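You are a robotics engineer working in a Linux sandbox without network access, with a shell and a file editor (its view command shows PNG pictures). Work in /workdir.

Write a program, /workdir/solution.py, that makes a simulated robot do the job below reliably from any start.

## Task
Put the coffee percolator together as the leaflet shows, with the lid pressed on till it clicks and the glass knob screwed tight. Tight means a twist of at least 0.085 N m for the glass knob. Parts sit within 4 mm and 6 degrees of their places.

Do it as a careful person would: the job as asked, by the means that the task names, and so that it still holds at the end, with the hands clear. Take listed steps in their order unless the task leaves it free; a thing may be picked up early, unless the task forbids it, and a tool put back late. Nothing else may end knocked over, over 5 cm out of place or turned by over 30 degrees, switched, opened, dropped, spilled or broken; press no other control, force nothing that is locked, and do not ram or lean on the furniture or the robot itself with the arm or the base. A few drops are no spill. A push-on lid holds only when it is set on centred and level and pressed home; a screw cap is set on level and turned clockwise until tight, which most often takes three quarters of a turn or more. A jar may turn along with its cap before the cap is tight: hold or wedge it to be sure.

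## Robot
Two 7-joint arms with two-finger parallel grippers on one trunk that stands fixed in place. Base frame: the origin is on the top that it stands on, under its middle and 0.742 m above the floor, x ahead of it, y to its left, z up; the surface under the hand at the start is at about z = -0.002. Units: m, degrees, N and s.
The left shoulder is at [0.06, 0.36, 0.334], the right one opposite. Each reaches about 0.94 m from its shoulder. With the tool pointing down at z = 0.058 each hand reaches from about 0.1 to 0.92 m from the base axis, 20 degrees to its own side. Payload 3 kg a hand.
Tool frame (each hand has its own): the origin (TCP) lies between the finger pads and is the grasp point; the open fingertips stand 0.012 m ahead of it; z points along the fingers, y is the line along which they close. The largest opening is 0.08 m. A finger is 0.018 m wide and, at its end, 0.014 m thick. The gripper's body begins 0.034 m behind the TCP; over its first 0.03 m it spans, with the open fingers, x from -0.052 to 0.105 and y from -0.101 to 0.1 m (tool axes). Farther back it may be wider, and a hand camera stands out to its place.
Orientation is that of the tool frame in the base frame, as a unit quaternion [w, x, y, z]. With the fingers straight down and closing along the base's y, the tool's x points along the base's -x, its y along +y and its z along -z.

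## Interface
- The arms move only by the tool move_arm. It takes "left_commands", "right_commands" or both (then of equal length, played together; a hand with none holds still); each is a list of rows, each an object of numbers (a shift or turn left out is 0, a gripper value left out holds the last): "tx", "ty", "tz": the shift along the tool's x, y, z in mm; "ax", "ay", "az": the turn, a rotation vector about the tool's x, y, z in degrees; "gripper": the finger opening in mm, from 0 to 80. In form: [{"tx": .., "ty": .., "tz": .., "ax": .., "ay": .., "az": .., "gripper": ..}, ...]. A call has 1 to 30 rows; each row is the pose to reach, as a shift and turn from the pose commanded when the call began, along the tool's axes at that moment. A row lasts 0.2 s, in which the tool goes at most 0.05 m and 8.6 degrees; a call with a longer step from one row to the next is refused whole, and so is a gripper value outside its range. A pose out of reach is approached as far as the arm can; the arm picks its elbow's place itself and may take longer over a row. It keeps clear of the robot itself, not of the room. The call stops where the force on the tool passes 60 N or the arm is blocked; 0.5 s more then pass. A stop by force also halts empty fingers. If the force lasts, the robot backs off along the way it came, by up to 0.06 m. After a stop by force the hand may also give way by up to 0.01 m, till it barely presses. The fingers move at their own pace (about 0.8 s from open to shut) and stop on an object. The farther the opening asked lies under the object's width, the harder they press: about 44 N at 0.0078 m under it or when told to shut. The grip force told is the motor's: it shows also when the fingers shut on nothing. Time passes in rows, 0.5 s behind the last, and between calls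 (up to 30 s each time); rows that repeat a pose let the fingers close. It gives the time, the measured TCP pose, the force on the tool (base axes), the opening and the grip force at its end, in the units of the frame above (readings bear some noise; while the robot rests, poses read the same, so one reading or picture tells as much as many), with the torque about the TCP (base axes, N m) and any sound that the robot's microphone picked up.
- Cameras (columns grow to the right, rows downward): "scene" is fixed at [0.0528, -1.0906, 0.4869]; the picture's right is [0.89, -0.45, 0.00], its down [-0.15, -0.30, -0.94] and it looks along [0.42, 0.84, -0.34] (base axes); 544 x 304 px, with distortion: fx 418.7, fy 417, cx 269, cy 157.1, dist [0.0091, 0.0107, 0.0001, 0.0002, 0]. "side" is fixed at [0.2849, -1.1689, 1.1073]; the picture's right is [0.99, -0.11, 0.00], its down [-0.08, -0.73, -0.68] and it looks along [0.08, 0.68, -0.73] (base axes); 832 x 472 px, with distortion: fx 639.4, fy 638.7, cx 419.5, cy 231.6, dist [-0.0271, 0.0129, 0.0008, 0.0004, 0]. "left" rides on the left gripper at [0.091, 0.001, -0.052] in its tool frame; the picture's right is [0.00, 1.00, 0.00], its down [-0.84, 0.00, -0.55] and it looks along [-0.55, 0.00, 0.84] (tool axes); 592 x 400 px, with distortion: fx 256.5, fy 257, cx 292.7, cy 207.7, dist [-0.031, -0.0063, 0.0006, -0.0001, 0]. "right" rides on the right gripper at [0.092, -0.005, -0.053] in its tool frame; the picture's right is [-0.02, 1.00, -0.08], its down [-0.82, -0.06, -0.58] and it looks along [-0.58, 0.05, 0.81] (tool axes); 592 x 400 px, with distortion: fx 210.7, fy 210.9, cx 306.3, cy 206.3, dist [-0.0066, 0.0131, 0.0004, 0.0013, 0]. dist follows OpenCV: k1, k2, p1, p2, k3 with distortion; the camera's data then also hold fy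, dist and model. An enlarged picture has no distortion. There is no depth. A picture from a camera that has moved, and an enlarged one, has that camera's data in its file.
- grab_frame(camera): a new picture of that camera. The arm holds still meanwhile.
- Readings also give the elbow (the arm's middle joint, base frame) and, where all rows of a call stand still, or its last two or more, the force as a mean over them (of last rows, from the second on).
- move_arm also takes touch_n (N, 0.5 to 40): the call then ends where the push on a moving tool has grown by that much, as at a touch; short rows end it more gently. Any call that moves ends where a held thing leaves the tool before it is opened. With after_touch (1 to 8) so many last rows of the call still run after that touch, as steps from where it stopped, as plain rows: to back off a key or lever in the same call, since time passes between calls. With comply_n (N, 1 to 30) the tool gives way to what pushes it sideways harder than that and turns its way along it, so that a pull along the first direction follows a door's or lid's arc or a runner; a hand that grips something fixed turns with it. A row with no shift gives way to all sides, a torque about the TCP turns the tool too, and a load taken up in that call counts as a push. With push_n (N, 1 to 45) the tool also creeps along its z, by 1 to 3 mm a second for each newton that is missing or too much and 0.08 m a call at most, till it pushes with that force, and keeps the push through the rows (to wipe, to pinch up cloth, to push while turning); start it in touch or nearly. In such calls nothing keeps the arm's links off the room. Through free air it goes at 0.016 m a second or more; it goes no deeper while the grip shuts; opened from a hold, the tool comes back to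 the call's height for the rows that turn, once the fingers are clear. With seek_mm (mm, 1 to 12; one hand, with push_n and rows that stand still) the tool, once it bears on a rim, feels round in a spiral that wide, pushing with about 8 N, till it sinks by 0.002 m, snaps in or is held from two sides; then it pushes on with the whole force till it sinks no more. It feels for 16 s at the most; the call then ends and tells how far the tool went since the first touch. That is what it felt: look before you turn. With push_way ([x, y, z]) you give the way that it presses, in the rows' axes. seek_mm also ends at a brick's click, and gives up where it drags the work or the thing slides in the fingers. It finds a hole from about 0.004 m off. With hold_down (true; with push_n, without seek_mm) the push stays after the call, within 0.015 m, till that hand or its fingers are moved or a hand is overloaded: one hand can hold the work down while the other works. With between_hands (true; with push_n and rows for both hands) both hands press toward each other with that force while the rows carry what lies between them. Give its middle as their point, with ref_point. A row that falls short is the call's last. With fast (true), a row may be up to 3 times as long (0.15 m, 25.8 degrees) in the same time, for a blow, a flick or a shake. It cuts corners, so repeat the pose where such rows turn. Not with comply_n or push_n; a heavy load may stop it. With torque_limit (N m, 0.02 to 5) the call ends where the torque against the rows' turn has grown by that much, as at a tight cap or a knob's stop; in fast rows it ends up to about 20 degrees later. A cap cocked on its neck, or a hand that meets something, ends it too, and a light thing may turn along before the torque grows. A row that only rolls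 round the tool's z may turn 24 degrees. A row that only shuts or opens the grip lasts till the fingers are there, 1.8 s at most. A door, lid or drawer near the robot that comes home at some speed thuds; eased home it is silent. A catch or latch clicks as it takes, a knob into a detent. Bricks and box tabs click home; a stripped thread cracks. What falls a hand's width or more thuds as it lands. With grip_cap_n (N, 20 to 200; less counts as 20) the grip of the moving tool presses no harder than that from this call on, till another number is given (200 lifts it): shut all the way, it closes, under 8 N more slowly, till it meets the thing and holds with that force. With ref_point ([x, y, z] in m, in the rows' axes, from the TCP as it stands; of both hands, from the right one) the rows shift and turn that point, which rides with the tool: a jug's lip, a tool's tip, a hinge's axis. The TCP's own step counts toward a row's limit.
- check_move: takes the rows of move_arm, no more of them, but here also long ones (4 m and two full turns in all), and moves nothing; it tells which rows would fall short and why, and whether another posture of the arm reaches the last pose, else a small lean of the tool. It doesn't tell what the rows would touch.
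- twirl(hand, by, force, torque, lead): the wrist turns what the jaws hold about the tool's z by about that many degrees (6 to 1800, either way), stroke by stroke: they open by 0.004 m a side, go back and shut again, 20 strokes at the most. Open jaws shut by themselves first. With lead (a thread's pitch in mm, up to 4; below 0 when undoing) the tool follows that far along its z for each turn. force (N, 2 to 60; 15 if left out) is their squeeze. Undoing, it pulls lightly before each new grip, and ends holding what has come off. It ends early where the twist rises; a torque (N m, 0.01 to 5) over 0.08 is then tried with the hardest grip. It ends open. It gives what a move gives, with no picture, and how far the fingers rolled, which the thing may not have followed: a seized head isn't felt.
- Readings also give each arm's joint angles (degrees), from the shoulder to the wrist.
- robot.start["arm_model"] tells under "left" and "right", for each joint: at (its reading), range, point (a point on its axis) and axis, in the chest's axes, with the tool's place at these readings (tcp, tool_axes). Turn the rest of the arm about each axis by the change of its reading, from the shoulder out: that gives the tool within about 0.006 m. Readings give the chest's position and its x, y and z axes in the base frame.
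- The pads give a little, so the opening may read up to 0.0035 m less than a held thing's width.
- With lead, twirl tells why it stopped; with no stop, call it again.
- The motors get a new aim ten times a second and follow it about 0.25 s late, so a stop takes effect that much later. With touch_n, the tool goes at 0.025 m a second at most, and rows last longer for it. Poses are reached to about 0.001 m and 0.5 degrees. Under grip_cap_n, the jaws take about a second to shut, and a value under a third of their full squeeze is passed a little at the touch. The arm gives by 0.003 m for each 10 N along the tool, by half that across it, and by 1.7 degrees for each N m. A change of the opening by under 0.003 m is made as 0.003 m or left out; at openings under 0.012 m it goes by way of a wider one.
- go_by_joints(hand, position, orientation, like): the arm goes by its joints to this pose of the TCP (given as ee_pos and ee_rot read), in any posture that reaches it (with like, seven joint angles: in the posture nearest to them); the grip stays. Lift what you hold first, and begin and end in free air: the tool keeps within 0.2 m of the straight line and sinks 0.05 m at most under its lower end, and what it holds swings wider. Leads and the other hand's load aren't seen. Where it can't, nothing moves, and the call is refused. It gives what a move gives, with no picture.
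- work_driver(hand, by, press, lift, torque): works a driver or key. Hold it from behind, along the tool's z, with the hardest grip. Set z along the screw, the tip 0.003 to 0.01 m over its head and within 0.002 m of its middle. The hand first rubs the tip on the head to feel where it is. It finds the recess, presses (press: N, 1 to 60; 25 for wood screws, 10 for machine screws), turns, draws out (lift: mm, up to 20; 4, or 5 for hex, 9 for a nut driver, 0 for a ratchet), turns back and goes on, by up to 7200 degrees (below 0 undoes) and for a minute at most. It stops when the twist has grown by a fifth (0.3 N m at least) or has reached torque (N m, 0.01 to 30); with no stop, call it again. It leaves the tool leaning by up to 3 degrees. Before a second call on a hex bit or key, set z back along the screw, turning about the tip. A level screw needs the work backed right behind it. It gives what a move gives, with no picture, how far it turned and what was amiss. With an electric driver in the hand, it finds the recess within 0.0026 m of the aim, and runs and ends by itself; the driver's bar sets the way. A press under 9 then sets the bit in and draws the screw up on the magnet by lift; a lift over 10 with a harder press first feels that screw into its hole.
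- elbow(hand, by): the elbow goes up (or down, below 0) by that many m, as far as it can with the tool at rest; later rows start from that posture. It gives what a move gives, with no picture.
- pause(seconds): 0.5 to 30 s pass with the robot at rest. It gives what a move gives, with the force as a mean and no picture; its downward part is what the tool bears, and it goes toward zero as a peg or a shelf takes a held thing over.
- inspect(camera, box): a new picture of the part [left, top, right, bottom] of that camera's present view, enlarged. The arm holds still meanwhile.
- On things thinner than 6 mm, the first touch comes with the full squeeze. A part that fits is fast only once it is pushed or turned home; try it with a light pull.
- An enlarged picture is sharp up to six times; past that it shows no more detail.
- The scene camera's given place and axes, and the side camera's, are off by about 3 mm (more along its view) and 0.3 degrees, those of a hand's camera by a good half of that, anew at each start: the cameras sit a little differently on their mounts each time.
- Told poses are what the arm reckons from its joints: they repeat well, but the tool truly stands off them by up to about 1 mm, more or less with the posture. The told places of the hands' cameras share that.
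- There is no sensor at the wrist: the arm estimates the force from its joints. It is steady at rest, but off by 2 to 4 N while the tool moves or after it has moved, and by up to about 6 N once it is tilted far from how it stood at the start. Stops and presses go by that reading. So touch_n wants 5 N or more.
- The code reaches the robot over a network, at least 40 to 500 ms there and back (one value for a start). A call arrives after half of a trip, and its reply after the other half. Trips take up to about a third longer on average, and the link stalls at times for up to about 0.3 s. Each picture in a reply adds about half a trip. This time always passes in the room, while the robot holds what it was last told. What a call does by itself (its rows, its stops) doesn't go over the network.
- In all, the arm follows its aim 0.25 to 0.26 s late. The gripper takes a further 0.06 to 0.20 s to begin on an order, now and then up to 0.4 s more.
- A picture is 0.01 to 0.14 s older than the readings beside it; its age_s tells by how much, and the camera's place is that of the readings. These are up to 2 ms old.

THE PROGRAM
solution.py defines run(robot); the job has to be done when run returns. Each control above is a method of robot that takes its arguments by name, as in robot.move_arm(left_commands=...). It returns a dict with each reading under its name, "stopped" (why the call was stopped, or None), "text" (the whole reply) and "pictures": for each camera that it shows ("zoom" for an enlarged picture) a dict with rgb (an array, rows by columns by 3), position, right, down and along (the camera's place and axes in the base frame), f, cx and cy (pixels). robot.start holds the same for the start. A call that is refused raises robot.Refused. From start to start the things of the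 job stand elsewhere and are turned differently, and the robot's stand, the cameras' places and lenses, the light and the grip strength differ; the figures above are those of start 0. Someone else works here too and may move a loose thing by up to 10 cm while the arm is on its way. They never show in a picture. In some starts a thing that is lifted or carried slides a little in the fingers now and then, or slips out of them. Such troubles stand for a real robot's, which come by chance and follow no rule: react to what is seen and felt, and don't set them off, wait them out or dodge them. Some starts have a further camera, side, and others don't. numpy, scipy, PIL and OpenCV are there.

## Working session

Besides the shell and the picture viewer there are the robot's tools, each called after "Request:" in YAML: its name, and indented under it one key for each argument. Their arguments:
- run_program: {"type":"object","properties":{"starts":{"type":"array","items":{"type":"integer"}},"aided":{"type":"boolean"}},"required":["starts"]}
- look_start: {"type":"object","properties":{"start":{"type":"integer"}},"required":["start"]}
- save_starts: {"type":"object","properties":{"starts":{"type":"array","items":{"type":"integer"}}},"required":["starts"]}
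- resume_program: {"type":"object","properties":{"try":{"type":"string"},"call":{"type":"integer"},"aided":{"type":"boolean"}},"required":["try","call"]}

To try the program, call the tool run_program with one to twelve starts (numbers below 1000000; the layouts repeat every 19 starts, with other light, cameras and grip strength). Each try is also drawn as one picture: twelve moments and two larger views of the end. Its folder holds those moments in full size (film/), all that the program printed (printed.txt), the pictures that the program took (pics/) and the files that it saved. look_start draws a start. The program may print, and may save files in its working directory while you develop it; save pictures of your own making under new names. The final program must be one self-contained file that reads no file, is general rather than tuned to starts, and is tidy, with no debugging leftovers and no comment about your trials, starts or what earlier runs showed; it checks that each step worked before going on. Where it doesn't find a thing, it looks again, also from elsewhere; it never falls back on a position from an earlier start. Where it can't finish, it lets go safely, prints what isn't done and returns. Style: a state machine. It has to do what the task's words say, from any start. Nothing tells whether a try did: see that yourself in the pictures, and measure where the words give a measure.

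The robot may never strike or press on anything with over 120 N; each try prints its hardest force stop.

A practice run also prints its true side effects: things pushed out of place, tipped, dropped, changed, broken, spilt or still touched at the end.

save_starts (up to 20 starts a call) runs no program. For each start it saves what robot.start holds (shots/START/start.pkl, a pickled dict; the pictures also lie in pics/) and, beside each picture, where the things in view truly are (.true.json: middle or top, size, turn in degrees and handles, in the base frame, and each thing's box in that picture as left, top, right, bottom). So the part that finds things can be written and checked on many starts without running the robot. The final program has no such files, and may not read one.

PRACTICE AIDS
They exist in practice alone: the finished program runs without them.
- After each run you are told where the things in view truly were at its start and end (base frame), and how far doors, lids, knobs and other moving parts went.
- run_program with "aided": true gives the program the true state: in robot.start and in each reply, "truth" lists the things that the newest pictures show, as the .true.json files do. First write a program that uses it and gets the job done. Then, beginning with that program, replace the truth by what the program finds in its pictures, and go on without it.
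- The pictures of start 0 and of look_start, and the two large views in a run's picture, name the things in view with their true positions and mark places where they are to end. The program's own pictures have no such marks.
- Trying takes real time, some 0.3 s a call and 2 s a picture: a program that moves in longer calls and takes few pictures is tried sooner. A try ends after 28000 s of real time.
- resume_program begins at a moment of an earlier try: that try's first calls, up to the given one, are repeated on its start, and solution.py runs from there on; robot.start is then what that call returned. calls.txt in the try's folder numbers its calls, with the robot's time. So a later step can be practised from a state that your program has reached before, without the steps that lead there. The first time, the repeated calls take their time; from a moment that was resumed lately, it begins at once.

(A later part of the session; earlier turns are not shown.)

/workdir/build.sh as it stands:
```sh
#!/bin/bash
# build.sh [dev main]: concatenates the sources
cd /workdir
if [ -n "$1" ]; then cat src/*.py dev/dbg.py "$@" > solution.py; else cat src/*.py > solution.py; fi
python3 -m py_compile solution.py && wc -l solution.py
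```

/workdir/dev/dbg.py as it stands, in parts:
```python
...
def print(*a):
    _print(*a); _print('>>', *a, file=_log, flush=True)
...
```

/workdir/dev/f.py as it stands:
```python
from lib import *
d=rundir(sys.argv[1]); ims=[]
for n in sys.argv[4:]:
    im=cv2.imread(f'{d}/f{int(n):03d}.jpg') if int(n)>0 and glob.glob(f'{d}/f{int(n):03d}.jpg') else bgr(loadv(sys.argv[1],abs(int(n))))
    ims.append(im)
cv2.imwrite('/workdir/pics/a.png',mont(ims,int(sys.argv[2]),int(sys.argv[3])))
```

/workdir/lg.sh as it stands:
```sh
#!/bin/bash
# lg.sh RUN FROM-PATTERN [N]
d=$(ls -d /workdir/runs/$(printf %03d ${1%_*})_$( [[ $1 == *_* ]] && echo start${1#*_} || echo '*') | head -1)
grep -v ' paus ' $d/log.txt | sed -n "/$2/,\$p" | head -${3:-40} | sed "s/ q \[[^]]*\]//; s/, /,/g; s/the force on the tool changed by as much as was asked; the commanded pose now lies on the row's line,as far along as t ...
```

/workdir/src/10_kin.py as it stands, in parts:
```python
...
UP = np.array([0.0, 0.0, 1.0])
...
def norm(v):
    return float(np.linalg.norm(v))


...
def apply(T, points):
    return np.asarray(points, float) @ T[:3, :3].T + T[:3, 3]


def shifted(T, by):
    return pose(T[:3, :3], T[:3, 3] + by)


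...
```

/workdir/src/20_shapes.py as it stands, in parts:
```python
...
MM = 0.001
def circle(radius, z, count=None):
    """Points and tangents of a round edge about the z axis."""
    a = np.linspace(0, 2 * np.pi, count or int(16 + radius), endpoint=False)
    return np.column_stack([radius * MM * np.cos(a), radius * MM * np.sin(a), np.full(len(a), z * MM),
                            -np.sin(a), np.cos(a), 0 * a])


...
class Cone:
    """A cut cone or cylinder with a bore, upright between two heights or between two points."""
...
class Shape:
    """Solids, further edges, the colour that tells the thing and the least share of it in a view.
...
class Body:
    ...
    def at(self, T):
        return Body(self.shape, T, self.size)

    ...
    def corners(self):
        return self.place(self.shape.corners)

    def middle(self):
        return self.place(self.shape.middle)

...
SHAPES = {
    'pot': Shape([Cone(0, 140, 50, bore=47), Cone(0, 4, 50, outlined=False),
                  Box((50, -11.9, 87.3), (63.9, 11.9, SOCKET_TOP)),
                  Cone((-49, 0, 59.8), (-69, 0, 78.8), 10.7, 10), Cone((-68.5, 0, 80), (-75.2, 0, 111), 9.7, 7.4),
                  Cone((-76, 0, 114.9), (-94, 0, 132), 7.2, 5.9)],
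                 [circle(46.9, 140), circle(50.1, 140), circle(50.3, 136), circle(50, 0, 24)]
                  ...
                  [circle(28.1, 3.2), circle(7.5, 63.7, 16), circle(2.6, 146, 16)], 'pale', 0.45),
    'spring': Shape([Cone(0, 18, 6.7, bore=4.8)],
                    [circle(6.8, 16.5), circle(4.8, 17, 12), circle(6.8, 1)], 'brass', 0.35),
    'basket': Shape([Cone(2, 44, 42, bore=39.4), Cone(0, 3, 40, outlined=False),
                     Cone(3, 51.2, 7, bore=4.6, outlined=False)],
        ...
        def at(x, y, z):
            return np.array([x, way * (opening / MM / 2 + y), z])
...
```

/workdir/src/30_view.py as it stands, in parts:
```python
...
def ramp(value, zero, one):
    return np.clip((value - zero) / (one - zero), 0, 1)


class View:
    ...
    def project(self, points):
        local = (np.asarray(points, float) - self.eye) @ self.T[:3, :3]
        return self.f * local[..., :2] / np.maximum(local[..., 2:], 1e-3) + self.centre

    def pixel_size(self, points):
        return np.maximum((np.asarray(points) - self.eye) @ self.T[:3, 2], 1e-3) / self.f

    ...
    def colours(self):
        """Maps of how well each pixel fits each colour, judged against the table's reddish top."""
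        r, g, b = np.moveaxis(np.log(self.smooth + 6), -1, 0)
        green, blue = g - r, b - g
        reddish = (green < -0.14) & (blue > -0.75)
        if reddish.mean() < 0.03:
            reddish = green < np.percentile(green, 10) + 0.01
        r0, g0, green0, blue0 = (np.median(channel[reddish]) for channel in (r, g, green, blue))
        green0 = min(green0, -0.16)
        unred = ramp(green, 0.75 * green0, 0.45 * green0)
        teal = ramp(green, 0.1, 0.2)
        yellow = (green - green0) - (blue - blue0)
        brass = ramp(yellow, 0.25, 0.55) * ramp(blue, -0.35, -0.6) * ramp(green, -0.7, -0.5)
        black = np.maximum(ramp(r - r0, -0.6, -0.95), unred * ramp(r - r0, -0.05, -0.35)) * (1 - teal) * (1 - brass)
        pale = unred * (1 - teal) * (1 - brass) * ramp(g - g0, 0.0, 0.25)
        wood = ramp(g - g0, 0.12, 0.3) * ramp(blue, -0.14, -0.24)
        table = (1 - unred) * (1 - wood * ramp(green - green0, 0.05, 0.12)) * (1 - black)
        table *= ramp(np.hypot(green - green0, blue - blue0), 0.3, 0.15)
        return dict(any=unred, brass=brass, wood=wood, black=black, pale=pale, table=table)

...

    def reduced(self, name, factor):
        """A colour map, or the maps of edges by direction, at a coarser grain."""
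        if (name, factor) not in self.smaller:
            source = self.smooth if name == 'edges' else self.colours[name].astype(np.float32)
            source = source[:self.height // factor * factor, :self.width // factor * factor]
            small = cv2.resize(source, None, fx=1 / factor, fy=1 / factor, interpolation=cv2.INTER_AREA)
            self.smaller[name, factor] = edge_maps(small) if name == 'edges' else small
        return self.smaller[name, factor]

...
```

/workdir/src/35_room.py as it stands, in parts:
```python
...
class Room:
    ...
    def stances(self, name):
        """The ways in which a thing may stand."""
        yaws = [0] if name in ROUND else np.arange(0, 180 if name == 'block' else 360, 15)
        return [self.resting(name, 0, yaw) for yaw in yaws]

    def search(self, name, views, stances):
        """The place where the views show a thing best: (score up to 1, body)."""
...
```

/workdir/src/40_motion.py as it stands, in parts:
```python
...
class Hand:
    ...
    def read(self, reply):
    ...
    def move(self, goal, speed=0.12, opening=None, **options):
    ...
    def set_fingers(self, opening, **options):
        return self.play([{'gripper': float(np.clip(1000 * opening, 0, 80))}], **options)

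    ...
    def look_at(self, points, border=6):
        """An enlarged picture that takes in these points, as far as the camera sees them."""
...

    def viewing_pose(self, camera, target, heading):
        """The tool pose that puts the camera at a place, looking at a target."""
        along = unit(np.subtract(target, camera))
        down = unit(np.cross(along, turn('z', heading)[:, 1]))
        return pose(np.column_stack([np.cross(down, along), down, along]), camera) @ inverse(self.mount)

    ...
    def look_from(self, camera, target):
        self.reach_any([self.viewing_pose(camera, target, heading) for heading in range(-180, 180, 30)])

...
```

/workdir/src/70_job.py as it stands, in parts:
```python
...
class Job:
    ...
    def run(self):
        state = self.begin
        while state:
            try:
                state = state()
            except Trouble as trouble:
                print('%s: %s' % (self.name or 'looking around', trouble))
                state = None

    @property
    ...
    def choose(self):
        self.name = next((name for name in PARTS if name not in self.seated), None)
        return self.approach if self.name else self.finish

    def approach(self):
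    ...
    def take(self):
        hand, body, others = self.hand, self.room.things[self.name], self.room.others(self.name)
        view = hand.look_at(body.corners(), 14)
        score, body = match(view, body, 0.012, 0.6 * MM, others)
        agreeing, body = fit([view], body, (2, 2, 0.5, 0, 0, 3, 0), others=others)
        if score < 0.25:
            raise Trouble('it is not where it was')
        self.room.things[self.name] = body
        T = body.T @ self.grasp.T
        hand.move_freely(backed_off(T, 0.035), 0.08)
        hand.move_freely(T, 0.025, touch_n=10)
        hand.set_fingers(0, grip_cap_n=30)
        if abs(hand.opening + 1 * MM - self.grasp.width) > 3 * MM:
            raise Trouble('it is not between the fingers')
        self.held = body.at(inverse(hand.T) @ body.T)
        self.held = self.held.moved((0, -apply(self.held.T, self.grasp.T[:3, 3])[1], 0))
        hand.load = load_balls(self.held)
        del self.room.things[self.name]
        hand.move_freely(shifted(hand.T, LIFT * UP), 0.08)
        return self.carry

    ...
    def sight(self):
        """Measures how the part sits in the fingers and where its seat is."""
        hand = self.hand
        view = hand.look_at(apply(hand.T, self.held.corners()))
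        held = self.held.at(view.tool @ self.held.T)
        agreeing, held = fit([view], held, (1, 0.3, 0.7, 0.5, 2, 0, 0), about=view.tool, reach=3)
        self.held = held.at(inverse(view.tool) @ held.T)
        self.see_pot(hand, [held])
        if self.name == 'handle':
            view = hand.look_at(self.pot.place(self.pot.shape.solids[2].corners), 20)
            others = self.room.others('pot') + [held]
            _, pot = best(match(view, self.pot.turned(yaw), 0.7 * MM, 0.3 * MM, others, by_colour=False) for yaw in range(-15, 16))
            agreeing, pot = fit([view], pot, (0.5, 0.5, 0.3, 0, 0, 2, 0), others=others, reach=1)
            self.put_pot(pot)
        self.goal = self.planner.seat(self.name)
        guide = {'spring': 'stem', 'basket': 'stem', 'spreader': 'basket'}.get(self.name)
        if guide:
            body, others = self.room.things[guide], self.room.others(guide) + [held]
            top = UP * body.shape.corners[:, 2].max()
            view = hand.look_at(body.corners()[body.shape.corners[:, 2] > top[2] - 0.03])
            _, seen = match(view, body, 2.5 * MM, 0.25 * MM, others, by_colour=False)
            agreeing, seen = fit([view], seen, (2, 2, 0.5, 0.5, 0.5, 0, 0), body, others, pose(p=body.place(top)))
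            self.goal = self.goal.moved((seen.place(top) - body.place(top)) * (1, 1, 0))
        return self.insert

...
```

View /workdir/pics/a.png

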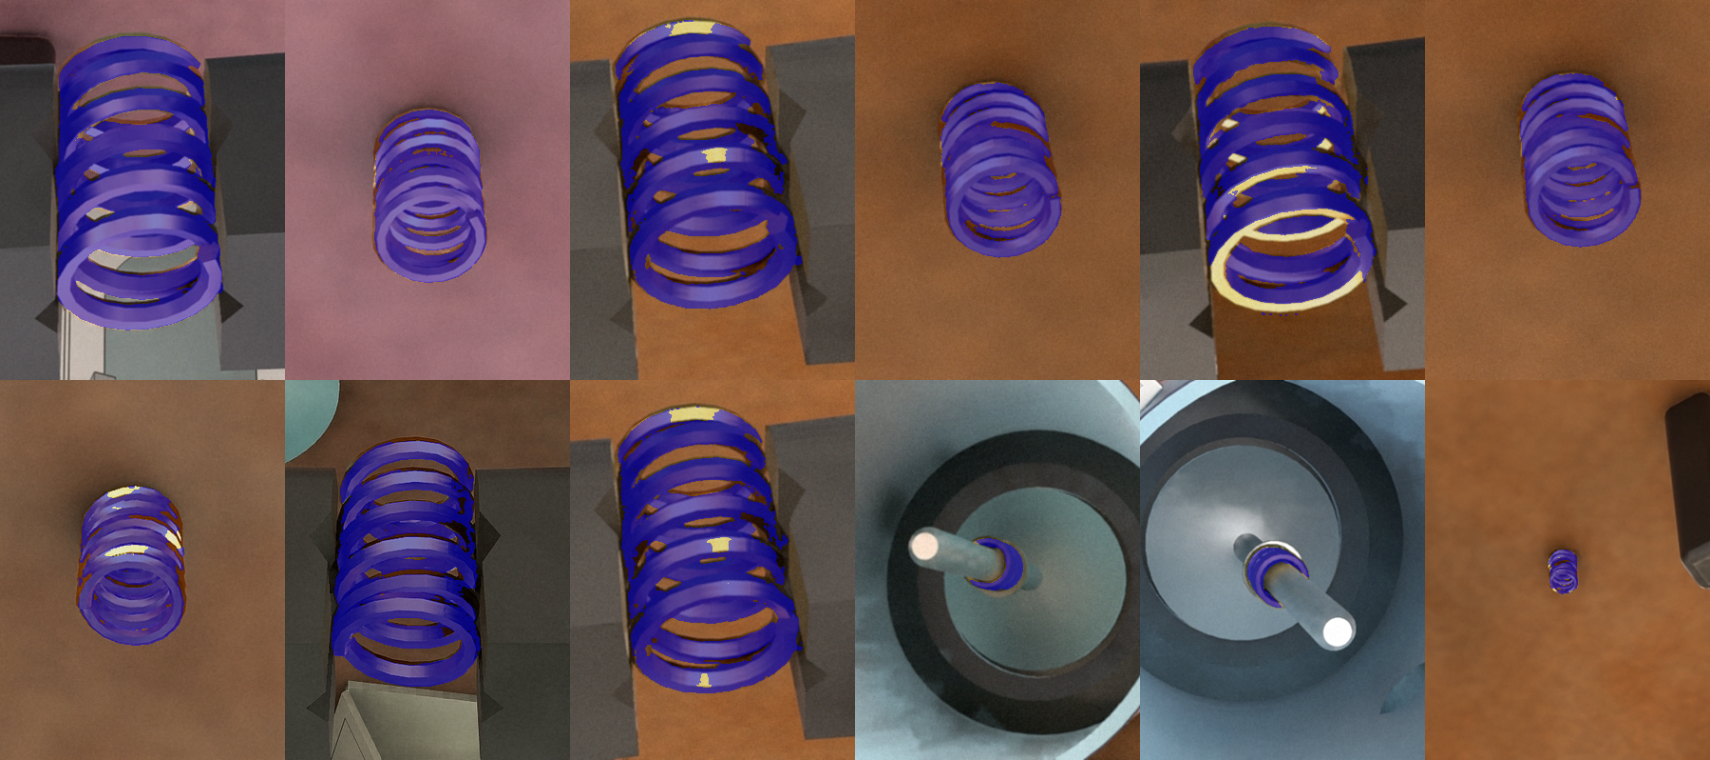

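```bash
cd /workdir && python3 - <<'E'
s=open('src/20_shapes.py').read()
a=s.index("    'spring': Shape("); b=s.index("    'basket': Shape(")
s=s[:a]+"    'spring': Shape([Cone(0, 18, 6.8)], [], 'brass', 0.35, [circle(6.7, 0.2), circle(6.7, 17.8)]),\n"+s[b:]
open('src/20_shapes.py','w').write(s)
s=open('src/30_view.py').read()
s=s.replace("        black = np.maximum(ramp(r - r0","        brass = np.maximum(brass, ramp(g, 5.1, 5.3) * ramp(blue, -0.2, -0.3) * ramp(green, -0.2, -0.12))\n        black = np.maximum(ramp(r - r0")
s=s.replace('''    def reduced(''','''    def fill_coil(self, near):
        """Paints the spring's coils over with one colour, so that only its outline is left."""
        gap = int(np.clip(3 * MM / self.pixel_size(near), 3, 31)) | 1
        brass = cv2.morphologyEx((self.colours['brass'] > 0.3).astype(np.uint8), cv2.MORPH_OPEN, np.ones((3, 3)))
        count, labels, stats, middles = cv2.connectedComponentsWithStats(
            cv2.morphologyEx(brass, cv2.MORPH_CLOSE, np.ones((gap, gap))))
        areas = stats[:, cv2.CC_STAT_AREA] * (self.pixel_size(near) / MM) ** 2
        coils = [label for label in range(1, count) if 60 < areas[label] < 600]
        if coils:
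            coil = min(coils, key=lambda label: norm(middles[label] - self.project(near)))
            rgb = self.rgb.copy()
            cv2.fillConvexPoly(rgb, cv2.convexHull(np.argwhere(labels == coil)[:, ::-1]), (255, 235, 0))
            self.rgb, self.smaller = rgb, {}
            del self.smooth, self.colours

    def reduced(''')
open('src/30_view.py','w').write(s)
s=open('src/40_motion.py').read()
s=s.replace('''    def viewing_pose(''','''    def picture_of(self, body, border=8):
        view = self.look_at(body.corners(), border)
        if body.shape is SHAPES['spring']:
            view.fill_coil(body.middle())
        return view

    def viewing_pose(''')
open('src/40_motion.py','w').write(s)

s=open('src/70_job.py').read()
s=s.replace("                state = None\n","                state = self.recover\n                self.failures[self.name] += 1\n                if self.failures[self.name] > 3:\n                    state = None\n")
s=s.replace("view = hand.look_at(body.corners(), 14)","view = hand.picture_of(body, 14)")
s=s.replace("view = hand.look_at(apply(hand.T, self.held.corners()))","view = hand.picture_of(self.held.at(hand.T @ self.held.T))")
s=s.replace("(1, 0.3, 0.7, 0.5, 2, 0, 0)","(1, 0.3, 0.7, 0.5, 1, 0, 0)")
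s=s.replace("        return self.approach if self.name else self.finish\n","""        if not self.name:
            return self.finish
        return self.approach if self.name in self.room.things else self.seek

    def recover(self):
        hand = self.hand
        if self.held and hand.opening > self.grasp.width - 4 * MM:
            return None
        self.held, hand.load = None, np.zeros((0, 4))
        hand.move(shifted(hand.T, 0.08 * UP))
        hand.set_fingers(0.08)
        return self.seek

    def seek(self):
        hand, body = self.hand, self.room.things.pop(self.name, None)
        spot = (body.middle() if body else hand.T[:3, 3]) * (1, 1, 0)
        hand.look_from(spot + 0.45 * UP + 0.3 * ((0.4, 0, 0) - spot), spot)
        view = hand.look_at(spot + circle(170, 30, 16)[:, :3])
        score, body = self.room.search(self.name, [view], self.room.stances(self.name))
        print('seek', score)
        if score < 0.35:
            return None
        self.room.things[self.name] = body
        return self.approach
""")
open('src/70_job.py','w').write(s)
E
./build.sh dev/m_job.py
```

```text
1541 solution.py
```

Request:
run_program:
  starts: [5,3]
  aided: true

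```text
start 5: the program ran to its end; ended at 199 s after 158 calls; force stops 0; side effects: none; picture: runs/015_start5/film.png
truly, at the start (base frame, m): percolator pot middle [0.361, -0.023, 0.059], turned -75.0 degrees; pump stem middle [0.438, 0.156, 0.062], turned 177.0 degrees; brass spring middle [0.22, -0.096, -0.001], turned -19.0 degrees; coffee basket middle [0.447, -0.212, 0.016], turned 36.0 degrees; spreader plate middle [0.475, 0.248, -0.002], turned 85.0 degrees; pot handle middle [0.221, -0.204, 0.04], turned 71.0 degrees; pot lid middle [0.234, 0.201, 0.007], turned 95.0 degrees; glass knob middle [0.472, 0.039, 0.007], turned 93.0 degrees; leaflet middle [0.696, -0.31, 0.117], turned -85.0 degrees; handle block middle [0.423, -0.471, 0.007], turned 135.0 degrees
truly, at the end (base frame, m): 
stem height 5.22924512845258 release 4
stem verify 0.94 [-0.394   1.0913  1.1027] 0.05041771931120643
spring height 147.88486724799338 release 114
spring verify 0.95 [1.0418 0.3125 6.3806] 7.013893820521616
basket height 83.56705856650649 release 85.6
basket verify 0.5 [ -0.4352  -0.0714 -10.0991] 0.5235718816803047
spreader: the left hand did not arrive: stopped in row 1 (left hand): the held thing left the tool; the commanded pose is now the measured one
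seek 0.5901870704871621
spreader: the left hand did not arrive: stopped in row 7 (left hand): the force on the tool changed by as much as was asked; the commanded pose now lies on the row's line, as far along as the tool got
seek 0.49577013913879114
spreader: it is not where it was
seek 0.4645178933783703
spreader: it is not where it was

start 3: the program ran to its end; ended at 368 s after 233 calls; force stops 0; side effects: none; picture: runs/015_start3/film.png
truly, at the start (base frame, m): percolator pot middle [0.279, -0.068, 0.067], turned -102.0 degrees; pump stem middle [0.35, 0.415, 0.07], turned 77.0 degrees; brass spring middle [0.474, 0.103, 0.007], turned 152.0 degrees; coffee basket middle [0.201, 0.26, 0.024], turned 87.0 degrees; spreader plate middle [0.346, 0.118, 0.005], turned 64.0 degrees; pot handle middle [0.503, -0.096, 0.048], turned -2.0 degrees; pot lid middle [0.433, -0.263, 0.014], turned -116.0 degrees; glass knob middle [0.303, -0.207, 0.015], turned 77.0 degrees; leaflet middle [0.667, -0.196, 0.121], turned -91.0 degrees; handle block middle [0.325, -0.331, 0.015], turned -132.0 degrees
truly, at the end (base frame, m): percolator pot middle [0.283, -0.073, 0.067], turned -101.0 degrees; pump stem middle [0.281, -0.089, 0.074], turned -38.0 degrees; brass spring middle [0.265, -0.069, 0.013], turned -77.0 degrees; coffee basket middle [0.281, -0.09, 0.091], turned 58.0 degrees; spreader plate middle [0.28, -0.089, 0.115], turned 37.0 degrees; pot handle middle [0.266, -0.167, 0.076], turned -101.0 degrees; pot lid middle [0.28, -0.089, 0.147], turned -111.0 degrees; glass knob middle [0.282, -0.087, 0.176], turned -80.0 degrees
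stem height 4.942297516127856 release 4
stem verify 0.94 [ 0.9404 -0.3312  0.2825] 0.1728431864917929
spring height 147.82658672246853 release 114
spring verify 0.74 [-3.6014 -0.9812 -0.1632] 0.607820688950348
basket: it is not where it was
seek 0.6855250051851605
basket height 83.65086304667518 release 85.6
basket verify 0.43 [-1.6367  0.9018 -6.6504] 3.160626924694917
spreader height 127.24462208111564 release 129.6
spreader verify 0.49 [ 1.8803 -0.9618 -1.569 ] 4.405824062983137
lid height 134.40056035955305 release 133
lid height 132.10569312066173 release 133
lid verify 0.99 [ 0.0002 -0.0546 -0.0731] 0.07161645224502826
knob height 166.8347605330132 release 158
knob height 166.43039950379043 release 158
knob verify 0.84 [-0.4988  0.795   0.3181] 6.150843700332499
handle height 29.950234680517315 release 27.5
handle height 29.878212316027962 release 27.5
handle verify 0.94 [-2.1185  3.5489  5.9458] 2.4125194140573263
```

```bash
cd /workdir && ./lg.sh 15_3 "== take spring" 26 | grep -v go_b;  ./lg.sh 15_3 "== sight knob" 42 | grep -v go_b; ./lg.sh 15_5 "== take spring" 22 | grep -v go_b; ./lg.sh 15_5 "== take spreader" 8; cd dev; python3 f.py 15_3 4 300 26 27 29 -27; cp ../pics/a.png ../pics/b.png; python3 f.py 15_5 4 300 26 27 39 40
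```

```text
== take spring call 64
 fit take spring v26 ag 0.77 at [474.4 103.4 -3.1] d [ 2.3 1.1 -2.2] tilt 0.0 yaw 1.3 
66 move l t 92.7 [0.4747,0.1027,0.0456] F [-0.4,-0.5,0.4] Mz -0.06 op 0.0359 0.2 
67 move l t 94.7 [0.4745,0.103,0.0109] F [-2.5,0.2,1.0] Mz -0.05 op 0.0359 0.1 {'touch_n': 10} 
68 move l t 96.3 [0.4744,0.103,0.0108] F [-2.6,0.3,0.9] Mz -0.06 op 0.0122 28.1 {'grip_cap_n': 30} 
69 move l t 97.9 [0.4747,0.1034,0.0809] F [1.0,-0.6,-0.2] Mz -0.13 op 0.0122 29.2 
== carry spring call 69
== sight spring call 72
 fit sight spring v27 ag 1.00 at [323.5 -80.3 160.5] d [ 3. 0.4 -1.3] tilt 1.2 yaw -26.4 
 fit see_pot pot v28 ag 0.99 at [276.3 -84. -3.1] d [-0.6 0.1 0.7] tilt 0.0 yaw -101.6 
 fit sight stem v29 ag 1.00 at [275.8 -84.5 1.2] d [-0.4 -0.5 0.3] tilt 0.1 yaw -101.6 
== insert spring call 75
76 move l t 103.4 [0.2738,-0.0853,0.1716] F [1.4,0.0,1.2] Mz -0.14 op 0.0122 28.6 
77 move l t 104.2 [0.2735,-0.0852,0.1714] F [1.5,-0.1,1.5] Mz -0.14 op 0.0122 28.1 
78 move l t 105.2 [0.2728,-0.085,0.1665] F [0.8,0.3,3.3] Mz -0.09 op 0.0122 27.9 {'touch_n': 6} 
79 move l t 107.0 [0.2734,-0.0856,0.1606] F [1.7,0.4,7.2] Mz -0.12 op 0.0122 28.5 {'touch_n': 6} 
80 move l t 108.0 [0.2735,-0.085,0.1602] F [-0.1,-1.4,1.8] Mz -0.12 op 0.0122 28.7 {'touch_n': 6} ["stopped in row 2 (left hand): TOUCH"]
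>> spring height 147.82658672246853 release 114
== let_go spring call 80
81 move l t 109.0 [0.2735,-0.085,0.1601] F [-0.1,-1.5,0.9] Mz -0.13 op 0.0252 0.1 ['heard: thud']
82 move l t 110.6 [0.2741,-0.0848,0.2303] F [0.5,0.7,0.5] Mz -0.14 op 0.0252 0.1 
== verify spring call 82
 fit see_pot pot v30 ag 0.99 at [276. -84.3 -3.6] d [ 0.2 -0. -0.5] tilt 0.0 yaw -101.6 
== sight knob call 190
 fit sight knob v52 ag 0.95 at [234.8 -78.1 179.6] d [-0.3 0. 0.4] tilt 1.6 yaw 33.4 
 fit see_pot lid v53 ag 0.94 at [278.2 -87.1 129.9] d [-0.5 0.5 0.1] tilt 0.0 yaw -101.7 
== insert knob call 192
193 move l t 254.7 [0.2807,-0.0894,0.1943] F [-0.5,-2.2,0.2] Mz -0.1 op 0.0343 26.4 
194 move l t 255.5 [0.2794,-0.0891,0.1946] F [-0.7,-2.1,0.5] Mz -0.14 op 0.0343 25.8 
195 move l t 256.3 [0.279,-0.0902,0.1942] F [-0.6,-1.9,0.4] Mz -0.13 op 0.0343 26.3 
196 move l t 257.1 [0.2807,-0.0896,0.1949] F [-0.6,-0.5,1.5] Mz -0.13 op 0.0343 26.5 
197 move l t 258.1 [0.2802,-0.09,0.189] F [-1.6,-0.2,2.1] Mz -0.06 op 0.0343 26.3 {'touch_n': 6} 
198 move l t 260.1 [0.2808,-0.0905,0.1853] F [-0.4,-0.2,1.5] Mz -0.12 op 0.0343 26.5 {'touch_n': 6} ["stopped in row 6 (left hand): TOUCH"]
>> knob height 166.8347605330132 release 158
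199 twir l t 323.5 [0.28,-0.088,0.1849] F [-0.2,-0.9,2.2] Mz -0.23 op 0.0534 0.0 {'by': 900,'torque': 0.12,'lead': 3} ['fingers rolled: 900.0','strokes: 5']
>> knob height 166.43039950379043 release 158
== let_go knob call 199
200 move l t 324.5 [0.28,-0.088,0.1848] F [-0.2,-0.9,2.2] Mz -0.21 op 0.0473 0.1 
201 move l t 326.1 [0.2786,-0.0872,0.2549] F [1.3,-1.5,3.0] Mz -0.07 op 0.0473 0.1 
== verify knob call 201
 fit see_pot lid v54 ag 0.99 at [280.5 -89. 129.5] d [-0.2 -0.1 -0.3] tilt 0.0 yaw -101.1 
 fit verify knob v55 ag 0.84 at [281.4 -88.7 154.9] d [0.9 0.3 0.3] tilt 6.2 yaw -101.0 
>> knob verify 0.84 [-0.4988 0.795 0.3181] 6.150843700332499
== choose knob call 205
== approach handle call 205
206 move l t 330.3 [0.2517,-0.084,0.2892] F [0.0,-0.5,0.3] Mz -0.23 op 0.0413 0.1 
== take handle call 208
 fit take handle v56 ag 0.94 at [518.7 -96.7 -3.1] d [0.3 0.1 0.3] tilt 0.0 yaw -2.3 
210 move l t 335.1 [0.5058,-0.0957,0.1266] F [-1.1,0.4,1.2] Mz -0.16 op 0.0413 0.1 
211 move l t 337.1 [0.4966,-0.0961,0.0935] F [-1.6,-0.3,2.8] Mz -0.11 op 0.0413 0.2 {'touch_n': 10} 
212 move l t 338.9 [0.4965,-0.0961,0.0934] F [-1.6,-0.2,2.9] Mz -0.1 op 0.018 28.7 {'grip_cap_n': 30} 
213 move l t 340.5 [0.4963,-0.0956,0.1634] F [-1.9,-1.8,-0.5] Mz -0.3 op 0.018 29.2 
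== carry handle call 213
== sight handle call 216
 fit sight handle v57 ag 1.00 at [ 227.3 -176.8 97.4] d [0.2 0.6 0.5] tilt 0.7 yaw -101.1 
 fit see_pot lid v58 ag 0.97 at [280.8 -88.3 129.7] d [-0.1 -0.3 0.2] tilt 0.0 yaw -101.1 
 fit sight pot v59 ag 1.00 at [280.6 -88.6 -3.2] d [ 0.1 -0.1 0.2] tilt 0.0 yaw -101.2 
== insert handle call 219
220 move l t 347.1 [0.2666,-0.1605,0.1863] F [-2.3,-0.2,0.0] Mz -0.07 op 0.018 29.3 
221 move l t 349.1 [0.2664,-0.1605,0.154] F [-0.4,-0.9,0.8] Mz -0.07 op 0.018 29.1 {'touch_n': 6} 
222 move l t 350.9 [0.2667,-0.1606,0.146] F [0.6,-1.6,-0.1] Mz -0.08 op 0.018 29.9 {'touch_n': 6} 
== take spring call 66
 fit take spring v26 ag 1.00 at [218.6 -96.7 -12.7] d [-1.1 -1.5 -2.6] tilt 0.0 yaw 1.5 
68 move l t 91.6 [0.2186,-0.097,0.036] F [-1.9,1.4,1.7] Mz 0.2 op 0.0352 0.1 
69 move l t 93.6 [0.219,-0.0973,0.0026] F [-0.2,1.3,3.7] Mz 0.16 op 0.035 0.0 {'touch_n': 10} 
70 move l t 95.8 [0.2186,-0.0976,0.0026] F [-0.1,1.9,3.5] Mz 0.16 op 0.0125 24.9 {'grip_cap_n': 30} 
71 move l t 97.4 [0.2191,-0.097,0.0713] F [-1.8,1.0,-0.4] Mz 0.13 op 0.0125 24.8 
== carry spring call 71
== sight spring call 74
 fit sight spring v27 ag 1.00 at [354.3 -81.7 149.8] d [-0. -1.8 0.7] tilt 0.9 yaw 15.4 
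 fit see_pot pot v28 ag 0.97 at [365.8 -37.1 -10.5] d [-0.3 0.3 0.4] tilt 0.0 yaw -75.0 
 fit sight stem v29 ag 0.94 at [366.2 -36.1 -6.2] d [0.4 1. 0.4] tilt 0.3 yaw -75.0 
== insert spring call 77
78 move l t 104.2 [0.3663,-0.0354,0.1593] F [-0.7,0.8,-0.8] Mz 0.04 op 0.0125 25.2 
79 move l t 104.9 [0.3662,-0.0354,0.1545] F [-0.6,1.0,0.3] Mz 0.25 op 0.0125 24.4 {'touch_n': 6} 
80 move l t 106.5 [0.3664,-0.0358,0.1489] F [-1.3,0.5,4.5] Mz 0.03 op 0.0125 24.6 {'touch_n': 6} 
81 move l t 107.5 [0.3674,-0.0361,0.1487] F [-0.2,0.6,1.7] Mz 0.15 op 0.0125 25.4 {'touch_n': 6} ["stopped in row 2 (left hand): TOUCH"]
>> spring height 147.88486724799338 release 114
== let_go spring call 81
82 move l t 108.5 [0.3665,-0.0356,0.1487] F [0.1,0.8,0.6] Mz 0.18 op 0.0255 0.0 ['heard: thud']
83 move l t 110.1 [0.3655,-0.0364,0.2186] F [0.2,-0.2,-0.4] Mz 0.13 op 0.0255 0.0 
== take spreader call 117
 fit take spreader v38 ag 0.91 at [475. 248.1 -10.4] d [ 1.3 -1.6 -2.8] tilt 0.0 yaw 2.5 
119 move l t 149.9 [0.4747,0.2485,0.0404] F [-0.2,1.4,0.8] Mz 0.37 op 0.0453 0.1 
120 move l t 151.8 [0.475,0.2487,0.0058] F [-1.3,0.8,1.6] Mz 0.26 op 0.0453 0.1 {'touch_n': 10} 
121 move l t 154.0 [0.4749,0.2488,0.0058] F [-1.6,1.0,1.6] Mz 0.26 op 0.0218 25.2 {'grip_cap_n': 30} 
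122 move l t 155.6 [0.4742,0.2484,0.0758] F [-1.0,0.5,-0.9] Mz 0.15 op 0.0218 25.1 
== carry spreader call 122
123 go_b l t 157.1 [0.4744,0.248,0.2201] F [0.0,1.7,-1.0] Mz 0.01 op 0.0218 25.3 dq0.3 
```

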